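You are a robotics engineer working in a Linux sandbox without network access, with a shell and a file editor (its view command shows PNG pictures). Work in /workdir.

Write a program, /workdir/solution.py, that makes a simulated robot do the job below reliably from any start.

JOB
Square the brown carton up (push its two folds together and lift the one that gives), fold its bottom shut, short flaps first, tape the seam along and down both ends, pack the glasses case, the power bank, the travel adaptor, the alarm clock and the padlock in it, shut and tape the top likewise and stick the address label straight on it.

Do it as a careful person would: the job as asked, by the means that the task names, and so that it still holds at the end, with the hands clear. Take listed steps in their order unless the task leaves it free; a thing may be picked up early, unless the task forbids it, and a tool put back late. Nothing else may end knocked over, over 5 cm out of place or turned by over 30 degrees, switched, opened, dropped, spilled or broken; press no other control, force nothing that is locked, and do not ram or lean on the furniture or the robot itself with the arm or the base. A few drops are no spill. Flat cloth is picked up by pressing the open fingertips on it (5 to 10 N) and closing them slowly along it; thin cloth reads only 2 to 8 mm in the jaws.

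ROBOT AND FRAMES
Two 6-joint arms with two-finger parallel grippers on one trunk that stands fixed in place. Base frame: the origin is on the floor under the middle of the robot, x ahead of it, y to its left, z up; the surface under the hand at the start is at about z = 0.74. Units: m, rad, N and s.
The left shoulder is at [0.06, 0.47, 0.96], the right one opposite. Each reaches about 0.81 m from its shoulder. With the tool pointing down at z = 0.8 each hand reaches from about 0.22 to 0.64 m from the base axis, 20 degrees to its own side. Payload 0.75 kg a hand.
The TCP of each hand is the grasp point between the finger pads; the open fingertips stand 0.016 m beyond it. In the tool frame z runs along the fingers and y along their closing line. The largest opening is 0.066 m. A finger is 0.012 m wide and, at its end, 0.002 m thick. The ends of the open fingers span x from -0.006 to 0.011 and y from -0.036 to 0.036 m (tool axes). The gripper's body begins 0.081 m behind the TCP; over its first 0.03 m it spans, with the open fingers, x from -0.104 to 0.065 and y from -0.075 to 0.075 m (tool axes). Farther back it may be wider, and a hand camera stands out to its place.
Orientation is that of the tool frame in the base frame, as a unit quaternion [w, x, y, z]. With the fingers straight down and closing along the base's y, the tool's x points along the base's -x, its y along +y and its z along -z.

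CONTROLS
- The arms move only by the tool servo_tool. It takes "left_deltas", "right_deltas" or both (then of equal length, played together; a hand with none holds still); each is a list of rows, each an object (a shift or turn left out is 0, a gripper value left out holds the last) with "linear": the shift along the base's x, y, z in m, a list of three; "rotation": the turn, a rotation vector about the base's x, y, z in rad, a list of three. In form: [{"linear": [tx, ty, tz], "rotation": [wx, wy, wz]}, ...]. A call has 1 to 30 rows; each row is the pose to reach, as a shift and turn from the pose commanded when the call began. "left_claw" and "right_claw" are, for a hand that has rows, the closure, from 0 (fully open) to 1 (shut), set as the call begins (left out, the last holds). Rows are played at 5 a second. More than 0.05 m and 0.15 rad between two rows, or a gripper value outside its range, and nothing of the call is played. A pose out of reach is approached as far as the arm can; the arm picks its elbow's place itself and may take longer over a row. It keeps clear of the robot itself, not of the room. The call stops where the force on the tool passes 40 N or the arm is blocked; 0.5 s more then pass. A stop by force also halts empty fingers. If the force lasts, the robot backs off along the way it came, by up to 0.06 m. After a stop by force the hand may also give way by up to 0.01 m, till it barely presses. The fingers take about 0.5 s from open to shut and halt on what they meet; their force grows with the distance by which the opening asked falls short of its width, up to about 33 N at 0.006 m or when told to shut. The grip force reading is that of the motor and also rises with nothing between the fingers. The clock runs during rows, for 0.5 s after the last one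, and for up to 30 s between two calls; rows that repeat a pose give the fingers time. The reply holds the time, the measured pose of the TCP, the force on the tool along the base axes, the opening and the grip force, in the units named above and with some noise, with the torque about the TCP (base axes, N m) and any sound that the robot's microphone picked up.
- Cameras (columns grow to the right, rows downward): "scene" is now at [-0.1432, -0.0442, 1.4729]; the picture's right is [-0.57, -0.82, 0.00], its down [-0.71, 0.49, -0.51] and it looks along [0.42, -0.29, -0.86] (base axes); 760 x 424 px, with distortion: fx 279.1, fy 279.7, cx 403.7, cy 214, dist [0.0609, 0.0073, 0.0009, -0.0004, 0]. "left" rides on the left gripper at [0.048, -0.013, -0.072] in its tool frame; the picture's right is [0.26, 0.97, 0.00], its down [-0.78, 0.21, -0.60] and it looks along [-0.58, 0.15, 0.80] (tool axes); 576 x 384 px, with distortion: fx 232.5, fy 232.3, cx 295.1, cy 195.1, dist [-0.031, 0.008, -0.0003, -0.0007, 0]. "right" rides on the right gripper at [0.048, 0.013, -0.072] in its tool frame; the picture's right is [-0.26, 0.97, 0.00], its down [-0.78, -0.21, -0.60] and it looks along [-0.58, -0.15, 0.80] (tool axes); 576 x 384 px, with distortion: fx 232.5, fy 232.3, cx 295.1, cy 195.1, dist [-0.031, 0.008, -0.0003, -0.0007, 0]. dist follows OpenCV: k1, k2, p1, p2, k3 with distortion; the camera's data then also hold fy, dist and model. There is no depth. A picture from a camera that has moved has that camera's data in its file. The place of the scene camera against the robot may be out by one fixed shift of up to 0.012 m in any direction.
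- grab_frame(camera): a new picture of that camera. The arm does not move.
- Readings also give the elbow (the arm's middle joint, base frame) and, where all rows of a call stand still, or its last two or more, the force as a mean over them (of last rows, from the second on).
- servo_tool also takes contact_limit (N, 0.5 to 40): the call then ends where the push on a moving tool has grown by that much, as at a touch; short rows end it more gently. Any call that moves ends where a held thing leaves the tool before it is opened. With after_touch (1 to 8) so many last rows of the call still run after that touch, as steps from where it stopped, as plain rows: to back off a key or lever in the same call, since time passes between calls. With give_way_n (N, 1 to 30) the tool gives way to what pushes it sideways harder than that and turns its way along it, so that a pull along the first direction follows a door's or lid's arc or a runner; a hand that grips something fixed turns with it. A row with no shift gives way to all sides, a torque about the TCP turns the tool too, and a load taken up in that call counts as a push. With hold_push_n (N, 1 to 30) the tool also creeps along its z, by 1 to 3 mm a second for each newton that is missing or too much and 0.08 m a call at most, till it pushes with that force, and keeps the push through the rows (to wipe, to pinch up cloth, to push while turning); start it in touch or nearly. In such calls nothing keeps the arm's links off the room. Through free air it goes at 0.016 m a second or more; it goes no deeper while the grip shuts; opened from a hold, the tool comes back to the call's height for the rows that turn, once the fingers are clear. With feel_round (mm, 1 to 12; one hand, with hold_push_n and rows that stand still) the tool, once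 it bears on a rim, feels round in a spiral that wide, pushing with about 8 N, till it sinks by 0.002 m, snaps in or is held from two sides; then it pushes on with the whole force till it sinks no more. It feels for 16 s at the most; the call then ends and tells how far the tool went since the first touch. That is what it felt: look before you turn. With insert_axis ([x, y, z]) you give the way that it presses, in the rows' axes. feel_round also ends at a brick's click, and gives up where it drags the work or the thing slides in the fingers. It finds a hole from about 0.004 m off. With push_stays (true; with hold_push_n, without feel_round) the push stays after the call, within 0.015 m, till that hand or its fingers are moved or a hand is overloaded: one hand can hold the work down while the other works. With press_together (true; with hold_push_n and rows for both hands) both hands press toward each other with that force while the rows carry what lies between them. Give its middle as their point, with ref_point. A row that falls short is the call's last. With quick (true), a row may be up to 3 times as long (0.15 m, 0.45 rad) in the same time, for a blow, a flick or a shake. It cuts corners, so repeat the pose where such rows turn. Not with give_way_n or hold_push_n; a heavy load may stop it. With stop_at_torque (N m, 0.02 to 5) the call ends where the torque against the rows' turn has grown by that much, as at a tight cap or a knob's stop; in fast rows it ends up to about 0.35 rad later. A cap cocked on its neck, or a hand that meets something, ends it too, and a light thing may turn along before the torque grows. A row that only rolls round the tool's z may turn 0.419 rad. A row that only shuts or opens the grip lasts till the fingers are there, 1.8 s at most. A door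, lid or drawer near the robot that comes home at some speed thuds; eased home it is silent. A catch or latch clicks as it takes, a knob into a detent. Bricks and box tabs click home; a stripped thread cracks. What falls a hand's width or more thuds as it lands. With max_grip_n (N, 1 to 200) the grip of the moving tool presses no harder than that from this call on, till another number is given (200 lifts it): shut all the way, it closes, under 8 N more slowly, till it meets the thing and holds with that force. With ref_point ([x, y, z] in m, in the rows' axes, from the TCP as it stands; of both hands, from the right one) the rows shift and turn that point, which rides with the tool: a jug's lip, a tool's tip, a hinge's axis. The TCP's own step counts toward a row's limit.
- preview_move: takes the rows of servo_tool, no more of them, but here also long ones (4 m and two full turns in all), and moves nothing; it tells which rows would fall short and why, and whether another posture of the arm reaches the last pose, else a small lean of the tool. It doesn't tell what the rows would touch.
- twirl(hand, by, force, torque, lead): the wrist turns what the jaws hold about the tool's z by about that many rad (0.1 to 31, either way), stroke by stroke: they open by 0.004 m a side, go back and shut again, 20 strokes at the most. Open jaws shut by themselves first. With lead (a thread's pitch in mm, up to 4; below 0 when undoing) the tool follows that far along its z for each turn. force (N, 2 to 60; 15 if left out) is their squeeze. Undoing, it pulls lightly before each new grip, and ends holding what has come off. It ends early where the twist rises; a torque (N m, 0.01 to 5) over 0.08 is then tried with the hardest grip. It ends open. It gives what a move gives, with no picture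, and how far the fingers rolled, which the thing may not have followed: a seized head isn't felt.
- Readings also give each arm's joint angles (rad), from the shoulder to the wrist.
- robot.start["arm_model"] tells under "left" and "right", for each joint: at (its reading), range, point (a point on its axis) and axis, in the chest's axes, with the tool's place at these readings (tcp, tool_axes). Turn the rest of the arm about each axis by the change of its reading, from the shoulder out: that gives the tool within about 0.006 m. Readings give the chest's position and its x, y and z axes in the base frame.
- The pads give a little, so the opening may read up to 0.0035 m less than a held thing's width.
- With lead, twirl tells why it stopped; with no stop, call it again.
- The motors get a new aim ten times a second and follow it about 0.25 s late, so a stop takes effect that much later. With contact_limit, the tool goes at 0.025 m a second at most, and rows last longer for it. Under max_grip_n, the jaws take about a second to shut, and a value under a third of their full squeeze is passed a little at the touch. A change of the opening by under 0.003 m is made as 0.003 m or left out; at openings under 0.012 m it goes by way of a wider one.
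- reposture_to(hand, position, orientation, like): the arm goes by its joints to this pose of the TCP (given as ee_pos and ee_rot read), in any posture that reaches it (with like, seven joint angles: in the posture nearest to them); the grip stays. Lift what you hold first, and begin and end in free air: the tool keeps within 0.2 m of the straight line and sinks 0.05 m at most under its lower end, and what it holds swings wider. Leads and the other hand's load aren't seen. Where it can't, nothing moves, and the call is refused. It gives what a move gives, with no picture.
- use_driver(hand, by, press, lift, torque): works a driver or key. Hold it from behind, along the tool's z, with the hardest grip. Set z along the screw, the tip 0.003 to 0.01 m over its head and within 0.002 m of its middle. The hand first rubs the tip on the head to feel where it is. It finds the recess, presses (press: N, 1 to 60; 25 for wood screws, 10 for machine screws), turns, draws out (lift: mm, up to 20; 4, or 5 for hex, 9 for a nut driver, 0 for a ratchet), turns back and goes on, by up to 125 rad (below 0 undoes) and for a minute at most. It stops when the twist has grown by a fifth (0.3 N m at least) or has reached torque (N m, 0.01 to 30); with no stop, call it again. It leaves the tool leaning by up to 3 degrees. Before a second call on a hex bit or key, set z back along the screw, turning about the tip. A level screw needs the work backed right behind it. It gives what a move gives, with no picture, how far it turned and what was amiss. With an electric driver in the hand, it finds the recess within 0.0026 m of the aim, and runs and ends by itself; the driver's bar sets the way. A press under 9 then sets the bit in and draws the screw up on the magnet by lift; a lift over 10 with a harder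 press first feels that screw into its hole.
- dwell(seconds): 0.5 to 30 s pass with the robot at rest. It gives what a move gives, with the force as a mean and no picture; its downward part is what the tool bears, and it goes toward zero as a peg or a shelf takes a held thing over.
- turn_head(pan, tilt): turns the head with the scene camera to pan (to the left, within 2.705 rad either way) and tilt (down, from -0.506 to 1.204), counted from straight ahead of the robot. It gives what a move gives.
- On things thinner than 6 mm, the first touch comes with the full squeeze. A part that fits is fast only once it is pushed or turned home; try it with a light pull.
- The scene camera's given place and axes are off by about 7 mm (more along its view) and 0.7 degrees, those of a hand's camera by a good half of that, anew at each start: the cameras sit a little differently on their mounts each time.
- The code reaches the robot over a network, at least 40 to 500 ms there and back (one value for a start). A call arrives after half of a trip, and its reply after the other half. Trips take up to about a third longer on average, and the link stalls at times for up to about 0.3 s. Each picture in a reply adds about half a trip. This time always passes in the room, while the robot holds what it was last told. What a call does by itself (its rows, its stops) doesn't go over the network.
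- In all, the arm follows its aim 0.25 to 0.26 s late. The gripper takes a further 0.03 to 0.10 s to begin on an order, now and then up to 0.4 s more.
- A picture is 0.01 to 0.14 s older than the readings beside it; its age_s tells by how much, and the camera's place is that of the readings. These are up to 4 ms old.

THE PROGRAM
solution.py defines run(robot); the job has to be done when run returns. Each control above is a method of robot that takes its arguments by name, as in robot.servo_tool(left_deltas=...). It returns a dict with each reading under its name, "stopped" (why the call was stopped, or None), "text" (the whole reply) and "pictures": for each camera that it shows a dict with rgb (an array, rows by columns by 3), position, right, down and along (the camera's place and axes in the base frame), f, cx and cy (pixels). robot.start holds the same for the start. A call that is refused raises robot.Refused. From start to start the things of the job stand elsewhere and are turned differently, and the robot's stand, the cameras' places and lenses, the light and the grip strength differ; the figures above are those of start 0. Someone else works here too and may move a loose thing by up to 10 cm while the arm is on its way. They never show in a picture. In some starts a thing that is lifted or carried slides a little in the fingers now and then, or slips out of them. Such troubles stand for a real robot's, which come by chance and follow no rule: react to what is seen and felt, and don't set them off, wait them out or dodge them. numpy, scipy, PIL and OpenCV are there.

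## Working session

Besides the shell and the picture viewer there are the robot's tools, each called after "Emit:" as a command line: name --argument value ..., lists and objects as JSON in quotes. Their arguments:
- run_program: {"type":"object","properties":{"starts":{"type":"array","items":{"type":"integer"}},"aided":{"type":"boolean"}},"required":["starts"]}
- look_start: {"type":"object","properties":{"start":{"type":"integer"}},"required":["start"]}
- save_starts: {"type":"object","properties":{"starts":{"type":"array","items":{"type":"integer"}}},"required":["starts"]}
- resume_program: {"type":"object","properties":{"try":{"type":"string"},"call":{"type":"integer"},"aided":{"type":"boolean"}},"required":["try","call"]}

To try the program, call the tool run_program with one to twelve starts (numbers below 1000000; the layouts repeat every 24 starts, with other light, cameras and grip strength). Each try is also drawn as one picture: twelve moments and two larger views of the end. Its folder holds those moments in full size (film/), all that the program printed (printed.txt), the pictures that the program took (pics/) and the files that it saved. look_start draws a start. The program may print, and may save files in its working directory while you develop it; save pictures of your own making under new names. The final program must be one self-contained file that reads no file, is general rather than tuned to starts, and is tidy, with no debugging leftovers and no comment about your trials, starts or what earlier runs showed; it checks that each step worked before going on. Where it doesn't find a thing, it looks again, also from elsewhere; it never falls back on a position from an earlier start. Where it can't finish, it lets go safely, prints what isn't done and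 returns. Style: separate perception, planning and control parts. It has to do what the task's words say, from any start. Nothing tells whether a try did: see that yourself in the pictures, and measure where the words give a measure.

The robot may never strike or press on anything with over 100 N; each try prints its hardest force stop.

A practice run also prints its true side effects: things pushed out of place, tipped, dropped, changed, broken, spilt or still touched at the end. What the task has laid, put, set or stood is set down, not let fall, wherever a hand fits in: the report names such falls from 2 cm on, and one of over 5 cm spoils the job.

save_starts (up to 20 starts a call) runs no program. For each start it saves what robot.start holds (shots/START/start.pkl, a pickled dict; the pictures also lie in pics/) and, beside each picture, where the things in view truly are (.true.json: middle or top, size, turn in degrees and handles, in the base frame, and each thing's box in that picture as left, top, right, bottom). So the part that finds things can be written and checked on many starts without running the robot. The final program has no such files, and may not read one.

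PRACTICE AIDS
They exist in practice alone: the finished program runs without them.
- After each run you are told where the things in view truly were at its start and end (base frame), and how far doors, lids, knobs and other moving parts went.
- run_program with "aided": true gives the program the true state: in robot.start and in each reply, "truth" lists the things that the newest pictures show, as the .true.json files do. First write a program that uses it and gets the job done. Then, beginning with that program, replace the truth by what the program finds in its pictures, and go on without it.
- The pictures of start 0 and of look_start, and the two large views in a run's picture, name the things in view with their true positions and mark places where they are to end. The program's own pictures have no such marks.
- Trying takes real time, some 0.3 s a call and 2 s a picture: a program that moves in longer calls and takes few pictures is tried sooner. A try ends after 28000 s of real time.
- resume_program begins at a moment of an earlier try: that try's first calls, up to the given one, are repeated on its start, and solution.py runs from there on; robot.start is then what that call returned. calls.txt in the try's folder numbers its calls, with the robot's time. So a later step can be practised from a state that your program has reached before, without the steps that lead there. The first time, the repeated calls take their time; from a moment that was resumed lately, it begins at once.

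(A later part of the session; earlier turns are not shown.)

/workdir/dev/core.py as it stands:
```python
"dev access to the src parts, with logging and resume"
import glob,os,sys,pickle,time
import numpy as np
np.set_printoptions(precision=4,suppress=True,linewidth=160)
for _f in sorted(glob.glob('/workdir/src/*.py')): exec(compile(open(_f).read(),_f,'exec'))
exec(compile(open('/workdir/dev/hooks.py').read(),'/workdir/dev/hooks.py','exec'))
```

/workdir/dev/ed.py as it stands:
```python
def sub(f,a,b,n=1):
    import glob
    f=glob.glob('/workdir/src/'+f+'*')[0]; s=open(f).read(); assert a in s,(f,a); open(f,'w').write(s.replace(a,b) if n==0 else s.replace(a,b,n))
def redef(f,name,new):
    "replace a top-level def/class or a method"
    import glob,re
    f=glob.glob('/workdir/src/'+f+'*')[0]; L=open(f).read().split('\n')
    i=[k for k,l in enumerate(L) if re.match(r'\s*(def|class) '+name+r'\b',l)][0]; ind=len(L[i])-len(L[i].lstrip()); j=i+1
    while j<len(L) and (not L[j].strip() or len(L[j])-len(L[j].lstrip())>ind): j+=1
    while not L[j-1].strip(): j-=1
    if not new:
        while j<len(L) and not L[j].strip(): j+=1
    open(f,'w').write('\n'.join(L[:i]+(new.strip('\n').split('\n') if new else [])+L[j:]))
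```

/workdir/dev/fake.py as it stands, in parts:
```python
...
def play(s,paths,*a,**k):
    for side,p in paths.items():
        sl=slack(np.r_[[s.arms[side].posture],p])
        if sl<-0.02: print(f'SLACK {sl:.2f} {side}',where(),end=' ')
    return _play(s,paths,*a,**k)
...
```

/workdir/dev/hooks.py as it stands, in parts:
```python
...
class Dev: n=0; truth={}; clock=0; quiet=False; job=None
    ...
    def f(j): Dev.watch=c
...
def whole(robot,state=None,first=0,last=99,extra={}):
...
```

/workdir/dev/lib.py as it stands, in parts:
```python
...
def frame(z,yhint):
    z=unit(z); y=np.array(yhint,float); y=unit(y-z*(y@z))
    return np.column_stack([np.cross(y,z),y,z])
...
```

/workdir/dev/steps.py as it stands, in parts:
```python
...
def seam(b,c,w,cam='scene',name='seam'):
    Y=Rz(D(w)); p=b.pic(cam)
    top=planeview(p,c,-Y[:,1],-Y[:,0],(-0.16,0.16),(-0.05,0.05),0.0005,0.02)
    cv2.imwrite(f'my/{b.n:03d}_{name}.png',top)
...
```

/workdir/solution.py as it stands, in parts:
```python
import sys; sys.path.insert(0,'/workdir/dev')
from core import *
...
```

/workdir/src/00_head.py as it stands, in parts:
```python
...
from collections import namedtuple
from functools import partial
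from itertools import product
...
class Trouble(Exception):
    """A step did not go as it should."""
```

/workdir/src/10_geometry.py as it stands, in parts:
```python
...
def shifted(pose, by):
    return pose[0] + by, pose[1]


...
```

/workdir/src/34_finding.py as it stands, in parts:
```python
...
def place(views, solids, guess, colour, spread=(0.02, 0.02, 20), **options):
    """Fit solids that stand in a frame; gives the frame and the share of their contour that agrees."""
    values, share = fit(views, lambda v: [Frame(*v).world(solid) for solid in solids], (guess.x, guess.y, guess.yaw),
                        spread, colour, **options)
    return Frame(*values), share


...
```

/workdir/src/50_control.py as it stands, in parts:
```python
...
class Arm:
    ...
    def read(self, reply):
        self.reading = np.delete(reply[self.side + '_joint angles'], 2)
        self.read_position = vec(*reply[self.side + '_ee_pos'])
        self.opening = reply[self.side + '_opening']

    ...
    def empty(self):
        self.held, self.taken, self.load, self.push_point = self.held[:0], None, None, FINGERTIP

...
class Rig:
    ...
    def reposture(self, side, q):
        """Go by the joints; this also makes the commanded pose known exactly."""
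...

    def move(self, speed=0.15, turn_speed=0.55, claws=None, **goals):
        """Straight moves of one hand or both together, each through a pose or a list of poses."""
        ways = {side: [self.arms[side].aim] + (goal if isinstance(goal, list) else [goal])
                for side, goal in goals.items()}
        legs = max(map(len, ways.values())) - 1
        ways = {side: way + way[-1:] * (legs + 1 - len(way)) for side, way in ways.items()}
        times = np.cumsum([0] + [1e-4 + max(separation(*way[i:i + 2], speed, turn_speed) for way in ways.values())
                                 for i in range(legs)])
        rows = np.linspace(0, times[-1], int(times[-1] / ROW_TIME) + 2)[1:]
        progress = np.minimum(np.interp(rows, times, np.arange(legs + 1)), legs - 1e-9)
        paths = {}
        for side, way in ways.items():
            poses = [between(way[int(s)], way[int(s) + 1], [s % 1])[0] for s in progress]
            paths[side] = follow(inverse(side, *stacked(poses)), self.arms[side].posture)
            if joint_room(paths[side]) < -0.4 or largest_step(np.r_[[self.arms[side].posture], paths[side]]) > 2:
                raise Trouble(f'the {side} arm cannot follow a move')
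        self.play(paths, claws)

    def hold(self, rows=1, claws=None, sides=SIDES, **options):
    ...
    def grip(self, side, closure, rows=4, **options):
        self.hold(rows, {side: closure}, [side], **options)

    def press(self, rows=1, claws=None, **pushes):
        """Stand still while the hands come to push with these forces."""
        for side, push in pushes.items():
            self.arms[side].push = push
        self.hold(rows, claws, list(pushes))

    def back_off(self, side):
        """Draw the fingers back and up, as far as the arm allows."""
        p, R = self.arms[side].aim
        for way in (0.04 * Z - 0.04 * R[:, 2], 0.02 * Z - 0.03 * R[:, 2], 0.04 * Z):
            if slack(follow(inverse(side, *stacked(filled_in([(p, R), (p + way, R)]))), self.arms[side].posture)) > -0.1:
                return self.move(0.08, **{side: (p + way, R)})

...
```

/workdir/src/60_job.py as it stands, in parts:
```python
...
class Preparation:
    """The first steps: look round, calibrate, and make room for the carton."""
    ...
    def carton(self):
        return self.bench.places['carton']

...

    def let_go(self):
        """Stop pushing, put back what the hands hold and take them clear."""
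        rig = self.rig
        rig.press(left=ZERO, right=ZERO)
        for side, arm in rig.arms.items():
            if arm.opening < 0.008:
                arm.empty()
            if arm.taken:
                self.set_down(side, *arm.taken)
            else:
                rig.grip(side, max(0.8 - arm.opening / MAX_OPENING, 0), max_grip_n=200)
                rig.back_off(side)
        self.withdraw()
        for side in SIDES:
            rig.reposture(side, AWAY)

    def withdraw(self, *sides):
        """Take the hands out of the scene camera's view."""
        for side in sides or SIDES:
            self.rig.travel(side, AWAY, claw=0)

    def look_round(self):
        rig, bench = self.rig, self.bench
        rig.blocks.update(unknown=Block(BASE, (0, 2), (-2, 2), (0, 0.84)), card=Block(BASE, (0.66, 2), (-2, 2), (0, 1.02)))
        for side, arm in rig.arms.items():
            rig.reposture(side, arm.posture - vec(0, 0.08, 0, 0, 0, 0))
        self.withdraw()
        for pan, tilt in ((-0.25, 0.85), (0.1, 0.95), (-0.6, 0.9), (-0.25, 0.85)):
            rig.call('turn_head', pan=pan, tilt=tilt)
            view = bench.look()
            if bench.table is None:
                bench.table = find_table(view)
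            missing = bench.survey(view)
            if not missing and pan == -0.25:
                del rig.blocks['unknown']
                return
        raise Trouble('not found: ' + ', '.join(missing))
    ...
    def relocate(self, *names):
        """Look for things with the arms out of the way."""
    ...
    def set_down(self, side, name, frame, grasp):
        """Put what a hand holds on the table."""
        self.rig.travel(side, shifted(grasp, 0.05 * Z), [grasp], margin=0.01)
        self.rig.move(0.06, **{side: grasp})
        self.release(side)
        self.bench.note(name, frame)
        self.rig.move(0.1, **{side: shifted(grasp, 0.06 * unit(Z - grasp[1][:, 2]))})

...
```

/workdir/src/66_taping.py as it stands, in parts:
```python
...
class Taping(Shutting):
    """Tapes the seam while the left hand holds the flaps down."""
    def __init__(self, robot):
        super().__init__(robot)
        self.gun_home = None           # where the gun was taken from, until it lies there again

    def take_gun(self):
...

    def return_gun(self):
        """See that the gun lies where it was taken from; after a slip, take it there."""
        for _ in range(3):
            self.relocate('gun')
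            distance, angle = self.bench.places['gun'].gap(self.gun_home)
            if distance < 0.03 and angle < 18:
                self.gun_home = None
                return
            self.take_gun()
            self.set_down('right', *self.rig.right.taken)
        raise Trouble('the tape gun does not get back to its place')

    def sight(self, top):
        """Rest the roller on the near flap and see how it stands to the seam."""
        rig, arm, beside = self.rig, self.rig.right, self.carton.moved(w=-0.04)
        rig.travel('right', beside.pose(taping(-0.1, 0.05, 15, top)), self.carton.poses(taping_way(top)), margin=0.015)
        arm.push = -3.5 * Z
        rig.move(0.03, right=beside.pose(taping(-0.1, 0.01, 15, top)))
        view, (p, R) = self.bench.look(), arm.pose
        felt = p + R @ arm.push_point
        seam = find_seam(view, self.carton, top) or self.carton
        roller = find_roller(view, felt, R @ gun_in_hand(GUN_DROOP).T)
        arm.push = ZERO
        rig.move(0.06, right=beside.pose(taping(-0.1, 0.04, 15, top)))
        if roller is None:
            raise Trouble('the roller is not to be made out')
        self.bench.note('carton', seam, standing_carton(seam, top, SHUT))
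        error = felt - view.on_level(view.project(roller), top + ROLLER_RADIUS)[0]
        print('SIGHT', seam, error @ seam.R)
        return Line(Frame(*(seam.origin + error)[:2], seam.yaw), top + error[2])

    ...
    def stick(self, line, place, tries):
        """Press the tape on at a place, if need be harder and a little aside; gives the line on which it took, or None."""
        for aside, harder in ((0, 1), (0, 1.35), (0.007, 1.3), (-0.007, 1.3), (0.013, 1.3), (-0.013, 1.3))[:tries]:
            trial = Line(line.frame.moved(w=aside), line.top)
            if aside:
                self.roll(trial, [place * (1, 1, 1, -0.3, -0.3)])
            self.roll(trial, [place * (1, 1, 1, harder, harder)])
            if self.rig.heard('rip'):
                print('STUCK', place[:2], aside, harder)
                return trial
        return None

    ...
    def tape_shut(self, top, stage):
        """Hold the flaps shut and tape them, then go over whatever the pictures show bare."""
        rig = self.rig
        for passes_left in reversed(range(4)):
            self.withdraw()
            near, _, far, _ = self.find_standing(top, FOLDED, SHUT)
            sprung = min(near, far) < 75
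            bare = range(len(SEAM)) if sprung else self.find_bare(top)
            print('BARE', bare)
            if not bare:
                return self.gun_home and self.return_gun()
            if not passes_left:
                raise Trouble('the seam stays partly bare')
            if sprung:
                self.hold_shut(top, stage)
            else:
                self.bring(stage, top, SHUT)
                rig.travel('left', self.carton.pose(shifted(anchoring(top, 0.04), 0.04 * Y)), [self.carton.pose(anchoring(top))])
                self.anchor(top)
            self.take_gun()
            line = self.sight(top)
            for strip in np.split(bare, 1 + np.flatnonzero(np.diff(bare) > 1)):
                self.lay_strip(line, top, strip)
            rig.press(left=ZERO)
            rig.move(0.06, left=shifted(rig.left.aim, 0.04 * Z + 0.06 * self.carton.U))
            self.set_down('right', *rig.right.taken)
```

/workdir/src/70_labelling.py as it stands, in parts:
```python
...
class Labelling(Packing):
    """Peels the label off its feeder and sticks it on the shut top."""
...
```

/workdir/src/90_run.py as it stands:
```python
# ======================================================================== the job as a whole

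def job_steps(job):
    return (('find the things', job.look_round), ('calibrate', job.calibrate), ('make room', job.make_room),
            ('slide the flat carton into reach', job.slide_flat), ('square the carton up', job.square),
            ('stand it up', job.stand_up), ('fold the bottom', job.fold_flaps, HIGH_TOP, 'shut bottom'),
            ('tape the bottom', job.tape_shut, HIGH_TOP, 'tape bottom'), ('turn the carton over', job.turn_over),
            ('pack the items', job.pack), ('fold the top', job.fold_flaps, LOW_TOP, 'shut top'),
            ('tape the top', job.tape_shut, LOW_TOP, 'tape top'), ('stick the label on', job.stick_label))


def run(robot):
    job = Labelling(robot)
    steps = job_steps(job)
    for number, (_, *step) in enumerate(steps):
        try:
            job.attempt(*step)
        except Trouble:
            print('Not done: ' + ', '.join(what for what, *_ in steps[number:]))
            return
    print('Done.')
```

```bash
cd /workdir; cat > tmp/e1.py <<'E'
import sys; sys.path.insert(0,'/workdir/dev')
from ed import *
sub('66',"        print('SIGHT', seam, error @ seam.R)\n","")
sub('66',"                print('STUCK', place[:2], aside, harder)\n","")
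sub('66',"            print('BARE', bare)\n","")
sub('66',"""            if not bare:
                return self.gun_home and self.return_gun()
""","""            if not bare:
                return self.return_gun()
""")
redef('66','return_gun','''
    def return_gun(self):
        """See that the gun lies where it was taken from; after a slip, take it there."""
        for _ in range(3):
            self.relocate('gun')
            distance, angle = self.bench.places['gun'].gap(self.gun_home)
            if distance < 0.03 and angle < 18:
                return
            self.take_gun()
            self.set_down('right', *self.rig.right.taken)
        raise Trouble('the tape gun does not get back to its place')
''')
sub('66',"self.gun_home = None           # where the gun was taken from, until it lies there again","self.gun_home = None           # where the gun lay when it was first taken for this end")
sub('66',"""        rig = self.rig
        for passes_left in reversed(range(4)):""","""        rig = self.rig
        for passes_left in reversed(range(4)):""")
sub('66',"""            if not bare:
                return self.return_gun()
""","""            if not bare:
                return
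""")
redef('66','return_gun','''
    def return_gun(self):
        """See that the gun lies where it was taken from; after a slip, take it there."""
        for _ in range(3):
            self.relocate('gun')
            distance, angle = self.bench.places['gun'].gap(self.gun_home)
            if distance < 0.03 and angle < 18:
                self.gun_home = None
                return
            self.take_gun()
            self.set_down('right', *self.rig.right.taken)
        raise Trouble('the tape gun does not get back to its place')
''')
sub('66',"self.gun_home = None           # where the gun lay when it was first taken for this end","self.gun_home = None           # where the gun was taken from, until it is seen to lie there again")
redef('60','attempt','''
    def attempt(self, step, *arguments, tries=4):
        """Do a step; after trouble, let go and do it again. Every step begins by looking at how things stand."""
        for tries_left in reversed(range(tries)):
            try:
                return step(*arguments)
            except Exception as trouble:
                print(f'{step.__name__}: {trouble}')
                self.let_go()
                if not tries_left:
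                    raise
''')
redef('60','let_go','''
    def let_go(self):
        """Stop pushing, put back what the hands hold and take them clear."""
        rig = self.rig
        for _ in range(4):
            with suppress(Trouble):
                rig.press(left=ZERO, right=ZERO)
                for side in SIDES:
                    self.free_hand(side)
                self.withdraw()
                for side in SIDES:
                    rig.reposture(side, AWAY)
                return
        raise Trouble('the hands do not get clear')

    def free_hand(self, side):
        arm = self.rig.arms[side]
        if arm.opening < 0.008:
            arm.empty()
        if arm.taken:
            self.set_down(side, *arm.taken)
        else:
            self.rig.grip(side, max(0.8 - arm.opening / MAX_OPENING, 0), max_grip_n=200)
            self.rig.back_off(side)

    def give_up(self):
        """Lower what could not be put back until it rests on something, and let go of it there."""
        rig = self.rig
        for side, arm in rig.arms.items():
            if arm.taken:
                with suppress(Trouble):
                    rig.move(0.03, contact_limit=12, **{side: shifted(arm.aim, (arm.taken[2][0] - arm.aim[0]) * Z)})
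                arm.empty()
                with suppress(Trouble):
                    self.free_hand(side)
''')
sub('50',"def move(self, speed=0.15, turn_speed=0.55, claws=None, **goals):","def move(self, speed=0.15, turn_speed=0.55, claws=None, contact_limit=None, **goals):")
sub('50',"        self.play(paths, claws)\n","        self.play(paths, claws, **({'contact_limit': contact_limit} if contact_limit else {}))\n")
sub('00',"from functools","from contextlib import suppress\nfrom functools")
open('src/90_run.py','w').write('''# ======================================================================== the job as a whole

def job_steps(job):
    return (('find the things', job.look_round),
            ('calibrate', job.calibrate),
            ('make room', job.make_room),
            ('slide the flat carton into reach', job.slide_flat),
            ('square the carton up', job.square),
            ('stand it up', job.stand_up),
            ('fold the bottom', job.fold_flaps, HIGH_TOP, 'shut bottom'),
            ('tape the bottom', job.tape_shut, HIGH_TOP, 'tape bottom'),
            ('check the tape gun', job.return_gun),
            ('turn the carton over', job.turn_over),
            ('pack the items', job.pack),
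            ('fold the top', job.fold_flaps, LOW_TOP, 'shut top'),
            ('tape the top', job.tape_shut, LOW_TOP, 'tape top'),
            ('put the tape gun back', job.return_gun),
            ('stick the label on', job.stick_label))


def run(robot):
    job = Labelling(robot)
    steps = job_steps(job)
    for number, (_, *step) in enumerate(steps):
        try:
            job.attempt(*step)
        except Exception:
            job.give_up()
            print('Not done: ' + ', '.join(what for what, *_ in steps[number:]))
            return
    print('Done.')
''')
s=open('dev/hooks.py').read()
s+='''
_lg=Preparation.let_go
def _let(s):
    import traceback
    e=sys.exc_info()
    if e[0]: print('WHERE',Dev.n,e[0].__name__,' '.join(f'{f.name}:{f.lineno}' for f in traceback.extract_tb(e[2]) if '/src/' in f.filename))
    return _lg(s)
Preparation.let_go=_let
_si=Taping.sight
def _sight(s,top):
    r=_si(s,top); print('SIGHT',s.carton,((r.frame.origin-s.carton.origin)@s.carton.R*1000).round()[:2],round((r.top-top)*1000)); return r
Taping.sight=_sight
_st=Taping.stick
def _stick(s,line,place,tries):
    n=Dev.n; r=_st(s,line,place,tries)
    if Dev.n-n>1 or r is None: print('STUCK',round(place[0],3),round(place[1],3),f'x{Dev.n-n}','' if r else 'NO')
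    return r
Taping.stick=_stick
_fb=Taping.find_bare
def _bare(s,top):
    r=_fb(s,top); print('BARE',r); return r
Taping.find_bare=_bare
'''
open('dev/hooks.py','w').write(s)
E
python3 tmp/e1.py
cat > dev/ev <<'E'
#!/bin/bash
# dev/ev RUN : the events of whole runs
for d in /workdir/runs/$1*; do echo "== $(basename $d)"; grep -E '^[a-z_]+: |^FAILED|^DONE|^WHERE|Error|^BARE|thud|crack|^STUCK|^STEP' $d/log.txt | sed -E 's/^STEP ([0-9]+) [a-z ]+ ([0-9]+) t=.*/<\1:\2>/; s/^ +>> //; s/^STUCK/ST/; s/  +/ /g; s/stopped in row [0-9]+ //; s/; the commanded.*//; s/\(the readings.*//; s/^BARE \[\]/B0/; s/^WHERE/@/; s/attempt:[0-9]+ //g' | cut -c1-${2:-130} | tr '\n' ' '; echo; done
E
cat > dev/build <<'E'
#!/bin/bash
# dev/build : the final program ; dev/build dev : the dev script
cd /workdir
if [ "$1" = dev ]; then printf "import sys; sys.path.insert(0,'/workdir/dev')\nfrom core import *\ndef run(robot): whole(robot${2:+,$2})\n" > solution.py
else python3 - <<'P'
import glob
open('solution.py','w').write('\n\n\n'.join(open(f).read().strip('\n') for f in sorted(glob.glob('src/*.py')))+'\n')
P
fi
E
chmod +x dev/build; dev/build; python3 -c "import solution"; python3 -m pyflakes solution.py 2>&1 | head; wc solution.py; dev/build dev; cat solution.py
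```

```text
python3.13: No module named pyflakes
  2631  15915 130695 solution.py
import sys; sys.path.insert(0,'/workdir/dev')
from core import *
def run(robot): whole(robot)
```

Emit:
run_program --starts '[1,2,3,4,5,6,7,8]' --aided true

```text
start 1: the program ran to its end; ended at 623 s after 270 calls; force stops 0; side effects: none; picture: runs/113_start1/film.png
truly, at the start (base frame, m): brown carton middle [0.371, -0.369, 0.742], turned -69.0 degrees; glasses case middle [0.406, 0.087, 0.757], turned 31.0 degrees; brown carton inside top [0.332, -0.384, 0.841], turned -69.0 degrees; power bank middle [0.284, -0.102, 0.751], turned 144.0 degrees; travel adaptor middle [0.307, -0.19, 0.759], turned 92.0 degrees; alarm clock middle [0.445, -0.071, 0.752], turned -160.0 degrees; padlock middle [0.606, -0.265, 0.749], turned 17.0 degrees; address label middle [0.544, -0.049, 0.815], turned -84.0 degrees; brown carton left wall middle [0.361, -0.343, 0.749], turned to 2.0 degrees (shut 90.0, open 0.0); brown carton left bottom flap middle [0.274, -0.377, 0.749], turned to 0.0 degrees (shut 90.0, open 0.0); brown carton front bottom flap middle [0.28, -0.405, 0.742], turned to 0.0 degrees (shut 90.0, open 0.0); brown carton left top flap middle [0.448, -0.309, 0.749], turned to 0.0 degrees (shut 90.0, open 0.0); brown carton front top flap middle [0.462, -0.333, 0.742], turned to 0.0 degrees (shut 90.0, open 0.0); brown carton back wall middle [0.442, -0.551, 0.752], turned to 178.0 degrees (shut 90.0, open 0.0); brown carton back bottom flap middle [0.351, -0.586, 0.752], turned to 0.0 degrees (shut 90.0, open 0.0); brown carton back top flap middle [0.533, -0.515, 0.752], turned to 0.0 degrees (shut 90.0, open 0.0)
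truly, at the end (base frame, m): brown carton middle [0.326, -0.271, 0.871], turned -70.0 degrees; glasses case middle [0.406, 0.087, 0.757], turned 31.0 degrees; brown carton inside top [0.393, -0.247, 0.952], turned -70.0 degrees; power bank middle [0.268, -0.719, 0.751], turned 90.0 degrees; travel adaptor middle [0.353, -0.957, 0.759], turned 121.0 degrees; alarm clock middle [0.27, -0.92, 0.752], turned -180.0 degrees; padlock middle [0.289, -1.009, 0.749], turned -179.0 degrees; address label middle [0.544, -0.049, 0.815], turned -84.0 degrees; brown carton right bottom flap middle [0.414, -0.37, 0.998], turned to -0.0 degrees (shut 90.0, open 0.0); brown carton front bottom flap middle [0.285, -0.286, 0.958], turned to -1.5 degrees (shut 90.0, open 0.0); folded teal t-shirt middle [0.419, 0.655, 0.771], turned -89.0 degrees; folded teal t-shirt middle [0.411, 0.646, 0.75], turned -91.0 degrees; brown carton right wall middle [0.452, -0.356, 0.914], turned to 92.4 degrees (shut 90.0, open 0.0)
truly, parts that move: brown carton left wall turns from 90 (shut) to 0 (open) degrees: 2 at the start, 2 to 135 on the way, 92.4 at the end; brown carton left bottom flap turns from 90 (shut) to 0 (open) degrees: 0 at the start, 0 to 0.2 on the way, 0.2 at the end; brown carton front bottom flap turns from 90 (shut) to 0 (open) degrees: 0 at the start, -2.1 to 0 on the way, -1.5 at the end; brown carton left top flap turns from 90 (shut) to 0 (open) degrees: 0 at the start, 0 to 2.4 on the way, 1.5 at the end; brown carton front top flap turns from 90 (shut) to 0 (open) degrees: 0 at the start, 0 to 7.2 on the way, 2.5 at the end; brown carton back wall turns from 90 (shut) to 0 (open) degrees: 178 at the start, 45 to 178 on the way, 87.6 at the end; brown carton back bottom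 flap turns from 90 (shut) to 0 (open) degrees: 0 at the start, 0 to 0 on the way, 0 at the end; brown carton back top flap turns from 90 (shut) to 0 (open) degrees: 0 at the start, 0 to 0 on the way, 0 at the end

start 2: the program ran to its end; ended at 781 s after 362 calls; force stops 0; side effects: none; picture: runs/113_start2/film.png
truly, at the start (base frame, m): glasses case middle [0.468, 0.088, 0.757], turned 71.0 degrees; brown carton inside top [0.427, -0.347, 0.841], turned -91.0 degrees; power bank middle [0.365, 0.022, 0.751], turned -78.0 degrees; travel adaptor middle [0.361, -0.107, 0.759], turned -179.0 degrees; alarm clock middle [0.495, -0.143, 0.752], turned -147.0 degrees; padlock middle [0.636, -0.128, 0.749], turned 106.0 degrees; address label middle [0.598, 0.052, 0.815], turned -122.0 degrees; folded teal t-shirt middle [0.519, 0.655, 0.771], turned -89.0 degrees; folded teal t-shirt middle [0.511, 0.646, 0.75], turned -91.0 degrees; brown carton left bottom flap middle [0.375, -0.319, 0.749], turned to 0.0 degrees (shut 90.0, open 0.0); brown carton front bottom flap middle [0.371, -0.346, 0.742], turned to 0.0 degrees (shut 90.0, open 0.0); brown carton left wall middle [0.469, -0.321, 0.749], turned to 2.0 degrees (shut 90.0, open 0.0); brown carton back bottom flap middle [0.368, -0.541, 0.752], turned to 0.0 degrees (shut 90.0, open 0.0); brown carton back wall middle [0.465, -0.543, 0.752], turned to 178.0 degrees (shut 90.0, open 0.0); brown carton left top flap middle [0.563, -0.322, 0.749], turned to 0.0 degrees (shut 90.0, open 0.0); brown carton front top flap middle [0.566, -0.35, 0.742], turned to 0.0 degrees (shut 90.0, open 0.0)
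truly, at the end (base frame, m): brown carton middle [0.469, -0.348, 0.742], turned -91.0 degrees; glasses case middle [0.467, 0.115, 0.776], turned 99.0 degrees; brown carton inside top [0.427, -0.347, 0.841], turned -91.0 degrees; power bank middle [0.393, -0.936, 0.751], turned -180.0 degrees; travel adaptor middle [0.464, 0.207, 0.759], turned 179.0 degrees; alarm clock middle [0.622, 0.192, 0.752], turned -150.0 degrees; padlock middle [0.353, 0.124, 0.749], turned 153.0 degrees; address label middle [0.598, 0.052, 0.815], turned -122.0 degrees; brown carton back bottom flap middle [0.368, -0.541, 0.752], turned to 0.0 degrees (shut 90.0, open 0.0); brown carton back wall middle [0.465, -0.543, 0.752], turned to 178.0 degrees (shut 90.0, open 0.0)
truly, parts that move: brown carton left bottom flap turns from 90 (shut) to 0 (open) degrees: 0 at the start, 0 to 0 on the way, 0 at the end; brown carton front bottom flap turns from 90 (shut) to 0 (open) degrees: 0 at the start, 0 to 0 on the way, 0 at the end; brown carton left wall turns from 90 (shut) to 0 (open) degrees: 2 at the start, 2 to 2 on the way, 2 at the end; brown carton back bottom flap turns from 90 (shut) to 0 (open) degrees: 0 at the start, 0 to 0 on the way, 0 at the end; brown carton back wall turns from 90 (shut) to 0 (open) degrees: 178 at the start, 178 to 178 on the way, 178 at the end; brown carton left top flap turns from 90 (shut) to 0 (open) degrees: 0 at the start, 0 to 0 on the way, 0 at the end; brown carton front top flap turns from 90 (shut) to 0 (open) degrees: 0 at the start, 0 to 0 on the way, 0 at the end; brown carton back top flap turns from 90 (shut) to 0 (open) degrees: 0 at the start, 0 to 0 on the way, 0 at the end

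start 3: the program ran to its end; ended at 934 s after 450 calls; force stops 0; side effects: none; picture: runs/113_start3/film.png
truly, at the start (base frame, m): glasses case middle [0.442, -0.014, 0.757], turned 3.0 degrees; brown carton inside top [0.403, -0.376, 0.841], turned -90.0 degrees; power bank middle [0.384, 0.084, 0.751], turned -179.0 degrees; travel adaptor middle [0.417, -0.104, 0.759], turned 49.0 degrees; alarm clock middle [0.505, -0.119, 0.752], turned -79.0 degrees; padlock middle [0.603, 0.049, 0.749], turned -107.0 degrees; address label middle [0.624, -0.125, 0.815], turned -98.0 degrees; folded teal t-shirt middle [0.519, 0.655, 0.771], turned -89.0 degrees; folded teal t-shirt middle [0.511, 0.646, 0.75], turned -91.0 degrees; brown carton left bottom flap middle [0.351, -0.349, 0.749], turned to 0.0 degrees (shut 90.0, open 0.0); brown carton front bottom flap middle [0.347, -0.376, 0.742], turned to 0.0 degrees (shut 90.0, open 0.0); brown carton left wall middle [0.445, -0.349, 0.749], turned to 2.0 degrees (shut 90.0, open 0.0); brown carton back bottom flap middle [0.347, -0.571, 0.752], turned to 0.0 degrees (shut 90.0, open 0.0); brown carton back wall middle [0.445, -0.571, 0.752], turned to 178.0 degrees (shut 90.0, open 0.0); brown carton left top flap middle [0.539, -0.349, 0.749], turned to 0.0 degrees (shut 90.0, open 0.0); brown carton front top flap middle [0.543, -0.376, 0.742], turned to 0.0 degrees (shut 90.0, open 0.0)
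truly, at the end (base frame, m): brown carton middle [0.442, -0.269, 0.742], turned -82.0 degrees; glasses case middle [0.391, -0.925, 0.757], turned 0.0 degrees; brown carton inside top [0.4, -0.275, 0.841], turned -82.0 degrees; power bank middle [0.38, 0.121, 0.751], turned -180.0 degrees; travel adaptor middle [0.478, 0.019, 0.759], turned 56.0 degrees; alarm clock middle [0.521, 0.098, 0.752], turned -59.0 degrees; padlock middle [0.603, 0.049, 0.749], turned -107.0 degrees; address label middle [0.628, -0.126, 0.82], turned -98.0 degrees
truly, parts that move: brown carton left bottom flap turns from 90 (shut) to 0 (open) degrees: 0 at the start, 0 to 107 on the way, 89.8 at the end; brown carton front bottom flap turns from 90 (shut) to 0 (open) degrees: 0 at the start, -0.7 to 90.3 on the way, 90.1 at the end; brown carton left wall turns from 90 (shut) to 0 (open) degrees: 2 at the start, 2 to 135 on the way, 90 at the end; brown carton back bottom flap turns from 90 (shut) to 0 (open) degrees: 0 at the start, 0 to 90.2 on the way, 90.1 at the end; brown carton back wall turns from 90 (shut) to 0 (open) degrees: 178 at the start, 45 to 178 on the way, 90 at the end; brown carton left top flap turns from 90 (shut) to 0 (open) degrees: 0 at the start, -7.9 to 0 on the way, -0.5 at the end; brown carton front top flap turns from 90 (shut) to 0 (open) degrees: 0 at the start, -2.2 to 5.4 on the way, 1 at the end; brown carton back top flap turns from 90 (shut) to 0 (open) degrees: 0 at the start, -1.6 to 2.4 on the way, 0.8 at the end

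start 4: the program ran to its end; ended at 505 s after 208 calls; force stops 1, the hardest at 40 N; side effects: none; picture: runs/113_start4/film.png
truly, at the start (base frame, m): glasses case middle [0.391, 0.138, 0.757], turned 92.0 degrees; brown carton inside top [0.49, -0.297, 0.841], turned -100.0 degrees; power bank middle [0.336, -0.13, 0.751], turned 140.0 degrees; travel adaptor middle [0.587, 0.142, 0.759], turned -94.0 degrees; alarm clock middle [0.601, -0.117, 0.752], turned 60.0 degrees; padlock middle [0.472, -0.101, 0.749], turned 58.0 degrees; address label middle [0.571, 0.017, 0.815], turned -87.0 degrees; brown carton front bottom flap middle [0.435, -0.288, 0.742], turned to 0.0 degrees (shut 90.0, open 0.0); brown carton left bottom flap middle [0.444, -0.261, 0.749], turned to 0.0 degrees (shut 90.0, open 0.0); brown carton back bottom flap middle [0.401, -0.48, 0.752], turned to 0.0 degrees (shut 90.0, open 0.0); label feeder middle [0.589, 0.018, 0.777], turned -87.0 degrees; brown carton right bottom flap middle [0.4, -0.507, 0.745], turned to -0.0 degrees (shut 90.0, open 0.0); brown carton left wall middle [0.536, -0.277, 0.749], turned to 2.0 degrees (shut 90.0, open 0.0); brown carton back wall middle [0.497, -0.497, 0.752], turned to 178.0 degrees (shut 90.0, open 0.0); brown carton left top flap middle [0.628, -0.294, 0.749], turned to 0.0 degrees (shut 90.0, open 0.0); brown carton front top flap middle [0.627, -0.322, 0.742], turned to 0.0 degrees (shut 90.0, open 0.0)
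truly, at the end (base frame, m): brown carton middle [0.445, -0.279, 0.742], turned -58.0 degrees; glasses case middle [0.446, 0.19, 0.757], turned 91.0 degrees; power bank middle [0.416, -0.904, 0.751], turned 149.0 degrees; travel adaptor middle [0.587, 0.142, 0.759], turned -94.0 degrees; alarm clock middle [0.314, -0.942, 0.752], turned -2.0 degrees; padlock middle [0.324, -0.857, 0.749], turned 60.0 degrees; address label middle [0.571, 0.017, 0.815], turned -87.0 degrees; brown carton back bottom flap middle [0.35, -0.311, 0.939], turned to 0.0 degrees (shut 90.0, open 0.0); brown carton right bottom flap middle [0.426, -0.427, 0.841], turned to 0.0 degrees (shut 90.0, open 0.0); folded teal t-shirt middle [0.469, 0.705, 0.771], turned -89.0 degrees; folded teal t-shirt middle [0.461, 0.696, 0.75], turned -91.0 degrees
truly, parts that move: brown carton front bottom flap turns from 90 (shut) to 0 (open) degrees: 0 at the start, 0 to 1.1 on the way, 1.1 at the end; brown carton left bottom flap turns from 90 (shut) to 0 (open) degrees: 0 at the start, 0 to 0 on the way, -0 at the end; brown carton back bottom flap turns from 90 (shut) to 0 (open) degrees: 0 at the start, 0 to 0 on the way, 0 at the end; brown carton right bottom flap turns from 90 (shut) to 0 (open) degrees: -0 at the start, -0 to -0 on the way, 0 at the end; brown carton left wall turns from 90 (shut) to 0 (open) degrees: 2 at the start, 2 to 135 on the way, 96.6 at the end; brown carton back wall turns from 90 (shut) to 0 (open) degrees: 178 at the start, 45 to 178 on the way, 83.4 at the end; brown carton left top flap turns from 90 (shut) to 0 (open) degrees: 0 at the start, 0 to 0 on the way, -0 at the end; brown carton front top flap turns from 90 (shut) to 0 (open) degrees: 0 at the start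, 0 to 0.4 on the way, 0.4 at the end

start 5: the program ran to its end; ended at 932 s after 460 calls; force stops 5, the hardest at 49 N; side effects: post gun is still touched; picture: runs/113_start5/film.png
truly, at the start (base frame, m): glasses case middle [0.386, 0.136, 0.757], turned 74.0 degrees; brown carton inside top [0.357, -0.357, 0.841], turned -85.0 degrees; power bank middle [0.431, -0.06, 0.751], turned -94.0 degrees; travel adaptor middle [0.26, -0.168, 0.759], turned -68.0 degrees; alarm clock middle [0.339, -0.153, 0.752], turned -101.0 degrees; padlock middle [0.572, -0.167, 0.749], turned -108.0 degrees; address label middle [0.559, -0.018, 0.815], turned -75.0 degrees; folded teal t-shirt middle [0.419, 0.655, 0.771], turned -89.0 degrees; folded teal t-shirt middle [0.411, 0.646, 0.75], turned -91.0 degrees; brown carton left bottom flap middle [0.303, -0.334, 0.749], turned to 0.0 degrees (shut 90.0, open 0.0); brown carton front bottom flap middle [0.302, -0.362, 0.742], turned to 0.0 degrees (shut 90.0, open 0.0); brown carton left wall middle [0.396, -0.326, 0.749], turned to 2.0 degrees (shut 90.0, open 0.0); brown carton back bottom flap middle [0.32, -0.556, 0.752], turned to 0.0 degrees (shut 90.0, open 0.0); brown carton back wall middle [0.417, -0.547, 0.752], turned to 178.0 degrees (shut 90.0, open 0.0); brown carton left top flap middle [0.489, -0.317, 0.749], turned to 0.0 degrees (shut 90.0, open 0.0); brown carton front top flap middle [0.496, -0.344, 0.742], turned to 0.0 degrees (shut 90.0, open 0.0)
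truly, at the end (base frame, m): brown carton middle [0.329, -0.31, 0.886], turned -60.0 degrees; glasses case middle [0.386, 0.136, 0.757], turned 74.0 degrees; brown carton inside top [0.415, -0.26, 0.929], turned -60.0 degrees; power bank middle [0.256, -0.941, 0.751], turned -90.0 degrees; travel adaptor middle [0.259, -0.741, 0.759], turned -30.0 degrees; alarm clock middle [0.335, -0.962, 0.752], turned -90.0 degrees; padlock middle [0.252, 0.073, 0.749], turned 29.0 degrees; address label middle [0.559, -0.018, 0.815], turned -75.0 degrees; red tape gun middle [0.363, -0.107, 1.104], turned -67.0 degrees; brown carton left wall middle [0.352, -0.15, 0.886], turned to 89.9 degrees (shut 90.0, open 0.0); brown carton left bottom flap middle [0.377, -0.193, 0.931], turned to 90.0 degrees (shut 90.0, open 0.0); brown carton left top flap middle [0.352, -0.15, 0.793], turned to -0.0 degrees (shut 90.0, open 0.0); brown carton back bottom flap middle [0.459, -0.235, 0.934], turned to 90.2 degrees (shut 90.0, open 0.0); brown carton front bottom flap middle [0.372, -0.285, 0.934], turned to 90.1 degrees (shut 90.0, open 0.0); brown carton back wall middle [0.502, -0.211, 0.886], turned to 90.1 degrees (shut 90.0, open 0.0); brown carton back top flap middle [0.502, -0.211, 0.789], turned to -0.2 degrees (shut 90.0, open 0.0)
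truly, parts that move: brown carton left bottom flap turns from 90 (shut) to 0 (open) degrees: 0 at the start, 0 to 106.5 on the way, 90 at the end; brown carton front bottom flap turns from 90 (shut) to 0 (open) degrees: 0 at the start, 0 to 90.3 on the way, 90.1 at the end; brown carton left wall turns from 90 (shut) to 0 (open) degrees: 2 at the start, 2 to 134.9 on the way, 89.9 at the end; brown carton back bottom flap turns from 90 (shut) to 0 (open) degrees: 0 at the start, -0.7 to 90.3 on the way, 90.2 at the end; brown carton back wall turns from 90 (shut) to 0 (open) degrees: 178 at the start, 45.1 to 178 on the way, 90.1 at the end; brown carton left top flap turns from 90 (shut) to 0 (open) degrees: 0 at the start, 0 to 0 on the way, -0 at the end; brown carton front top flap turns from 90 (shut) to 0 (open) degrees: 0 at the start, -2.3 to 5.5 on the way, 1.5 at the end; brown carton back top flap turns from 90 (shut) to 0 (open) degrees: 0 at the start, -2.2 to 4.1 on the way, -0.2 at the end

start 6: the program ran to its end; ended at 883 s after 369 calls; force stops 4, the hardest at 40 N; side effects: post gun is still touched; picture: runs/113_start6/film.png
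truly, at the start (base frame, m): glasses case middle [0.421, 0.25, 0.757], turned -121.0 degrees; brown carton inside top [0.495, -0.167, 0.841], turned -119.0 degrees; power bank middle [0.373, 0.082, 0.751], turned -11.0 degrees; travel adaptor middle [0.315, -0.051, 0.759], turned -51.0 degrees; alarm clock middle [0.471, 0.043, 0.752], turned 168.0 degrees; padlock middle [0.552, 0.21, 0.749], turned 60.0 degrees; address label middle [0.629, 0.053, 0.815], turned -68.0 degrees; brown carton back bottom flap middle [0.352, -0.31, 0.752], turned to 0.0 degrees (shut 90.0, open 0.0); brown carton right bottom flap middle [0.341, -0.336, 0.745], turned to -0.0 degrees (shut 90.0, open 0.0); brown carton front bottom flap middle [0.447, -0.14, 0.742], turned to 0.0 degrees (shut 90.0, open 0.0); brown carton left bottom flap middle [0.464, -0.118, 0.749], turned to 0.0 degrees (shut 90.0, open 0.0); brown carton back wall middle [0.437, -0.358, 0.752], turned to 178.0 degrees (shut 90.0, open 0.0); brown carton left wall middle [0.546, -0.164, 0.749], turned to 2.0 degrees (shut 90.0, open 0.0); brown carton back top flap middle [0.522, -0.406, 0.752], turned to 0.0 degrees (shut 90.0, open 0.0); brown carton front top flap middle [0.617, -0.236, 0.742], turned to 0.0 degrees (shut 90.0, open 0.0); brown carton left top flap middle [0.627, -0.21, 0.749], turned to 0.0 degrees (shut 90.0, open 0.0)
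truly, at the end (base frame, m): brown carton middle [0.33, -0.309, 0.886], turned -61.0 degrees; glasses case middle [0.421, 0.25, 0.757], turned -121.0 degrees; power bank middle [0.466, 0.138, 0.751], turned -30.0 degrees; travel adaptor middle [0.419, -0.762, 0.759], turned -60.0 degrees; alarm clock middle [0.32, -0.724, 0.752], turned -180.0 degrees; padlock middle [0.552, 0.21, 0.749], turned 60.0 degrees; address label middle [0.629, 0.053, 0.815], turned -68.0 degrees; red tape gun middle [0.354, -0.117, 1.103], turned -62.0 degrees; brown carton left wall middle [0.354, -0.15, 0.886], turned to 90.0 degrees (shut 90.0, open 0.0); brown carton left bottom flap middle [0.379, -0.193, 0.931], turned to 90.0 degrees (shut 90.0, open 0.0); brown carton left top flap middle [0.354, -0.15, 0.793], turned to -0.0 degrees (shut 90.0, open 0.0); brown carton back bottom flap middle [0.46, -0.236, 0.934], turned to 90.2 degrees (shut 90.0, open 0.0); brown carton front bottom flap middle [0.373, -0.285, 0.934], turned to 90.2 degrees (shut 90.0, open 0.0); brown carton front top flap middle [0.332, -0.309, 0.789], turned to 2.2 degrees (shut 90.0, open 0.0); label feeder middle [0.646, 0.06, 0.777], turned -68.0 degrees
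truly, parts that move: brown carton back bottom flap turns from 90 (shut) to 0 (open) degrees: 0 at the start, 0 to 90.2 on the way, 90.2 at the end; brown carton right bottom flap turns from 90 (shut) to 0 (open) degrees: -0 at the start, -0 to 122.6 on the way, 90 at the end; brown carton front bottom flap turns from 90 (shut) to 0 (open) degrees: 0 at the start, -0.3 to 90.3 on the way, 90.2 at the end; brown carton left bottom flap turns from 90 (shut) to 0 (open) degrees: 0 at the start, 0 to 106.9 on the way, 90 at the end; brown carton back wall turns from 90 (shut) to 0 (open) degrees: 178 at the start, 45 to 178 on the way, 90 at the end; brown carton left wall turns from 90 (shut) to 0 (open) degrees: 2 at the start, 2 to 135 on the way, 90 at the end; brown carton back top flap turns from 90 (shut) to 0 (open) degrees: 0 at the start, -0.4 to 3.1 on the way, -0 at the end; brown carton front top flap turns from 90 (shut) to 0 (open) degrees: 0 at the start, -1.9 to 5.3 on the way, 2.2 at the end

start 7: the program ran to its end; ended at 703 s after 306 calls; force stops 0; side effects: none; picture: runs/113_start7/film.png
truly, at the start (base frame, m): glasses case middle [0.435, 0.219, 0.757], turned 166.0 degrees; brown carton inside top [0.513, -0.276, 0.841], turned -93.0 degrees; power bank middle [0.385, 0.066, 0.751], turned 107.0 degrees; travel adaptor middle [0.407, -0.086, 0.759], turned -54.0 degrees; alarm clock middle [0.522, 0.024, 0.752], turned -133.0 degrees; padlock middle [0.634, -0.103, 0.749], turned 97.0 degrees; address label middle [0.64, 0.1, 0.815], turned -65.0 degrees; folded teal t-shirt middle [0.519, 0.755, 0.771], turned -89.0 degrees; folded teal t-shirt middle [0.511, 0.746, 0.75], turned -91.0 degrees; brown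 carton left bottom flap middle [0.462, -0.246, 0.749], turned to 0.0 degrees (shut 90.0, open 0.0); brown carton front bottom flap middle [0.457, -0.273, 0.742], turned to 0.0 degrees (shut 90.0, open 0.0); brown carton back bottom flap middle [0.449, -0.468, 0.752], turned to 0.0 degrees (shut 90.0, open 0.0); brown carton right bottom flap middle [0.451, -0.496, 0.745], turned to -0.0 degrees (shut 90.0, open 0.0); brown carton left wall middle [0.556, -0.25, 0.749], turned to 2.0 degrees (shut 90.0, open 0.0); brown carton back wall middle [0.546, -0.472, 0.752], turned to 178.0 degrees (shut 90.0, open 0.0)
truly, at the end (base frame, m): glasses case middle [0.435, 0.219, 0.757], turned 166.0 degrees; brown carton inside top [0.513, -0.276, 0.841], turned -93.0 degrees; power bank middle [0.438, 0.081, 0.751], turned 120.0 degrees; travel adaptor middle [0.407, -0.086, 0.759], turned -54.0 degrees; alarm clock middle [0.522, 0.024, 0.752], turned -133.0 degrees; padlock middle [0.385, -0.78, 0.749], turned 90.0 degrees; address label middle [0.64, 0.1, 0.815], turned -65.0 degrees
truly, parts that move: brown carton left bottom flap turns from 90 (shut) to 0 (open) degrees: 0 at the start, 0 to 0 on the way, 0 at the end; brown carton front bottom flap turns from 90 (shut) to 0 (open) degrees: 0 at the start, 0 to 0 on the way, 0 at the end; brown carton back bottom flap turns from 90 (shut) to 0 (open) degrees: 0 at the start, 0 to 0 on the way, 0 at the end; brown carton right bottom flap turns from 90 (shut) to 0 (open) degrees: -0 at the start, -0 to -0 on the way, -0 at the end; brown carton left wall turns from 90 (shut) to 0 (open) degrees: 2 at the start, 2 to 2 on the way, 2 at the end; brown carton back wall turns from 90 (shut) to 0 (open) degrees: 178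 at the start, 178 to 178 on the way, 178 at the end; brown carton left top flap turns from 90 (shut) to 0 (open) degrees: 0 at the start, 0 to 0 on the way, 0 at the end; brown carton front top flap turns from 90 (shut) to 0 (open) degrees: 0 at the start, 0 to 0 on the way, 0 at the end

start 8: the program ran to its end; ended at 833 s after 352 calls; force stops 0; side effects: none; picture: runs/113_start8/film.png
truly, at the start (base frame, m): brown carton middle [0.412, -0.213, 0.742], turned -87.0 degrees; glasses case middle [0.403, 0.157, 0.757], turned 85.0 degrees; brown carton inside top [0.37, -0.215, 0.841], turned -87.0 degrees; power bank middle [0.502, 0.092, 0.751], turned -6.0 degrees; travel adaptor middle [0.336, 0.021, 0.759], turned 72.0 degrees; alarm clock middle [0.462, -0.022, 0.752], turned 103.0 degrees; padlock middle [0.546, -0.014, 0.749], turned 75.0 degrees; address label middle [0.511, 0.2, 0.815], turned -89.0 degrees; brown carton left bottom flap middle [0.317, -0.19, 0.749], turned to 0.0 degrees (shut 90.0, open 0.0); brown carton front bottom flap middle [0.315, -0.218, 0.742], turned to 0.0 degrees (shut 90.0, open 0.0); brown carton left wall middle [0.411, -0.185, 0.749], turned to 2.0 degrees (shut 90.0, open 0.0); label feeder middle [0.529, 0.2, 0.777], turned -89.0 degrees; brown carton back bottom flap middle [0.325, -0.413, 0.752], turned to 0.0 degrees (shut 90.0, open 0.0); brown carton back wall middle [0.422, -0.407, 0.752], turned to 178.0 degrees (shut 90.0, open 0.0); brown carton left top flap middle [0.504, -0.18, 0.749], turned to 0.0 degrees (shut 90.0, open 0.0); brown carton front top flap middle [0.51, -0.208, 0.742], turned to 0.0 degrees (shut 90.0, open 0.0)
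truly, at the end (base frame, m): brown carton middle [0.412, -0.213, 0.742], turned -87.0 degrees; glasses case middle [0.403, 0.157, 0.757], turned 85.0 degrees; brown carton inside top [0.37, -0.215, 0.841], turned -87.0 degrees; power bank middle [0.502, 0.092, 0.751], turned -6.0 degrees; travel adaptor middle [0.293, -0.603, 0.759], turned 90.0 degrees; alarm clock middle [0.513, -0.804, 0.752], turned 120.0 degrees; padlock middle [0.546, -0.014, 0.749], turned 75.0 degrees; address label middle [0.511, 0.2, 0.815], turned -89.0 degrees; brown carton back bottom flap middle [0.325, -0.413, 0.752], turned to 0.0 degrees (shut 90.0, open 0.0)
truly, parts that move: brown carton left bottom flap turns from 90 (shut) to 0 (open) degrees: 0 at the start, 0 to 0 on the way, 0 at the end; brown carton front bottom flap turns from 90 (shut) to 0 (open) degrees: 0 at the start, 0 to 0 on the way, 0 at the end; brown carton left wall turns from 90 (shut) to 0 (open) degrees: 2 at the start, 2 to 2 on the way, 2 at the end; brown carton back bottom flap turns from 90 (shut) to 0 (open) degrees: 0 at the start, 0 to 0 on the way, 0 at the end; brown carton back wall turns from 90 (shut) to 0 (open) degrees: 178 at the start, 178 to 178 on the way, 178 at the end; brown carton left top flap turns from 90 (shut) to 0 (open) degrees: 0 at the start, 0 to 0 on the way, 0 at the end; brown carton front top flap turns from 90 (shut) to 0 (open) degrees: 0 at the start, 0 to 0 on the way, 0 at the end; brown carton back top flap turns from 90 (shut) to 0 (open) degrees: 0 at the start, 0 to 0 on the way, 0 at the end
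```

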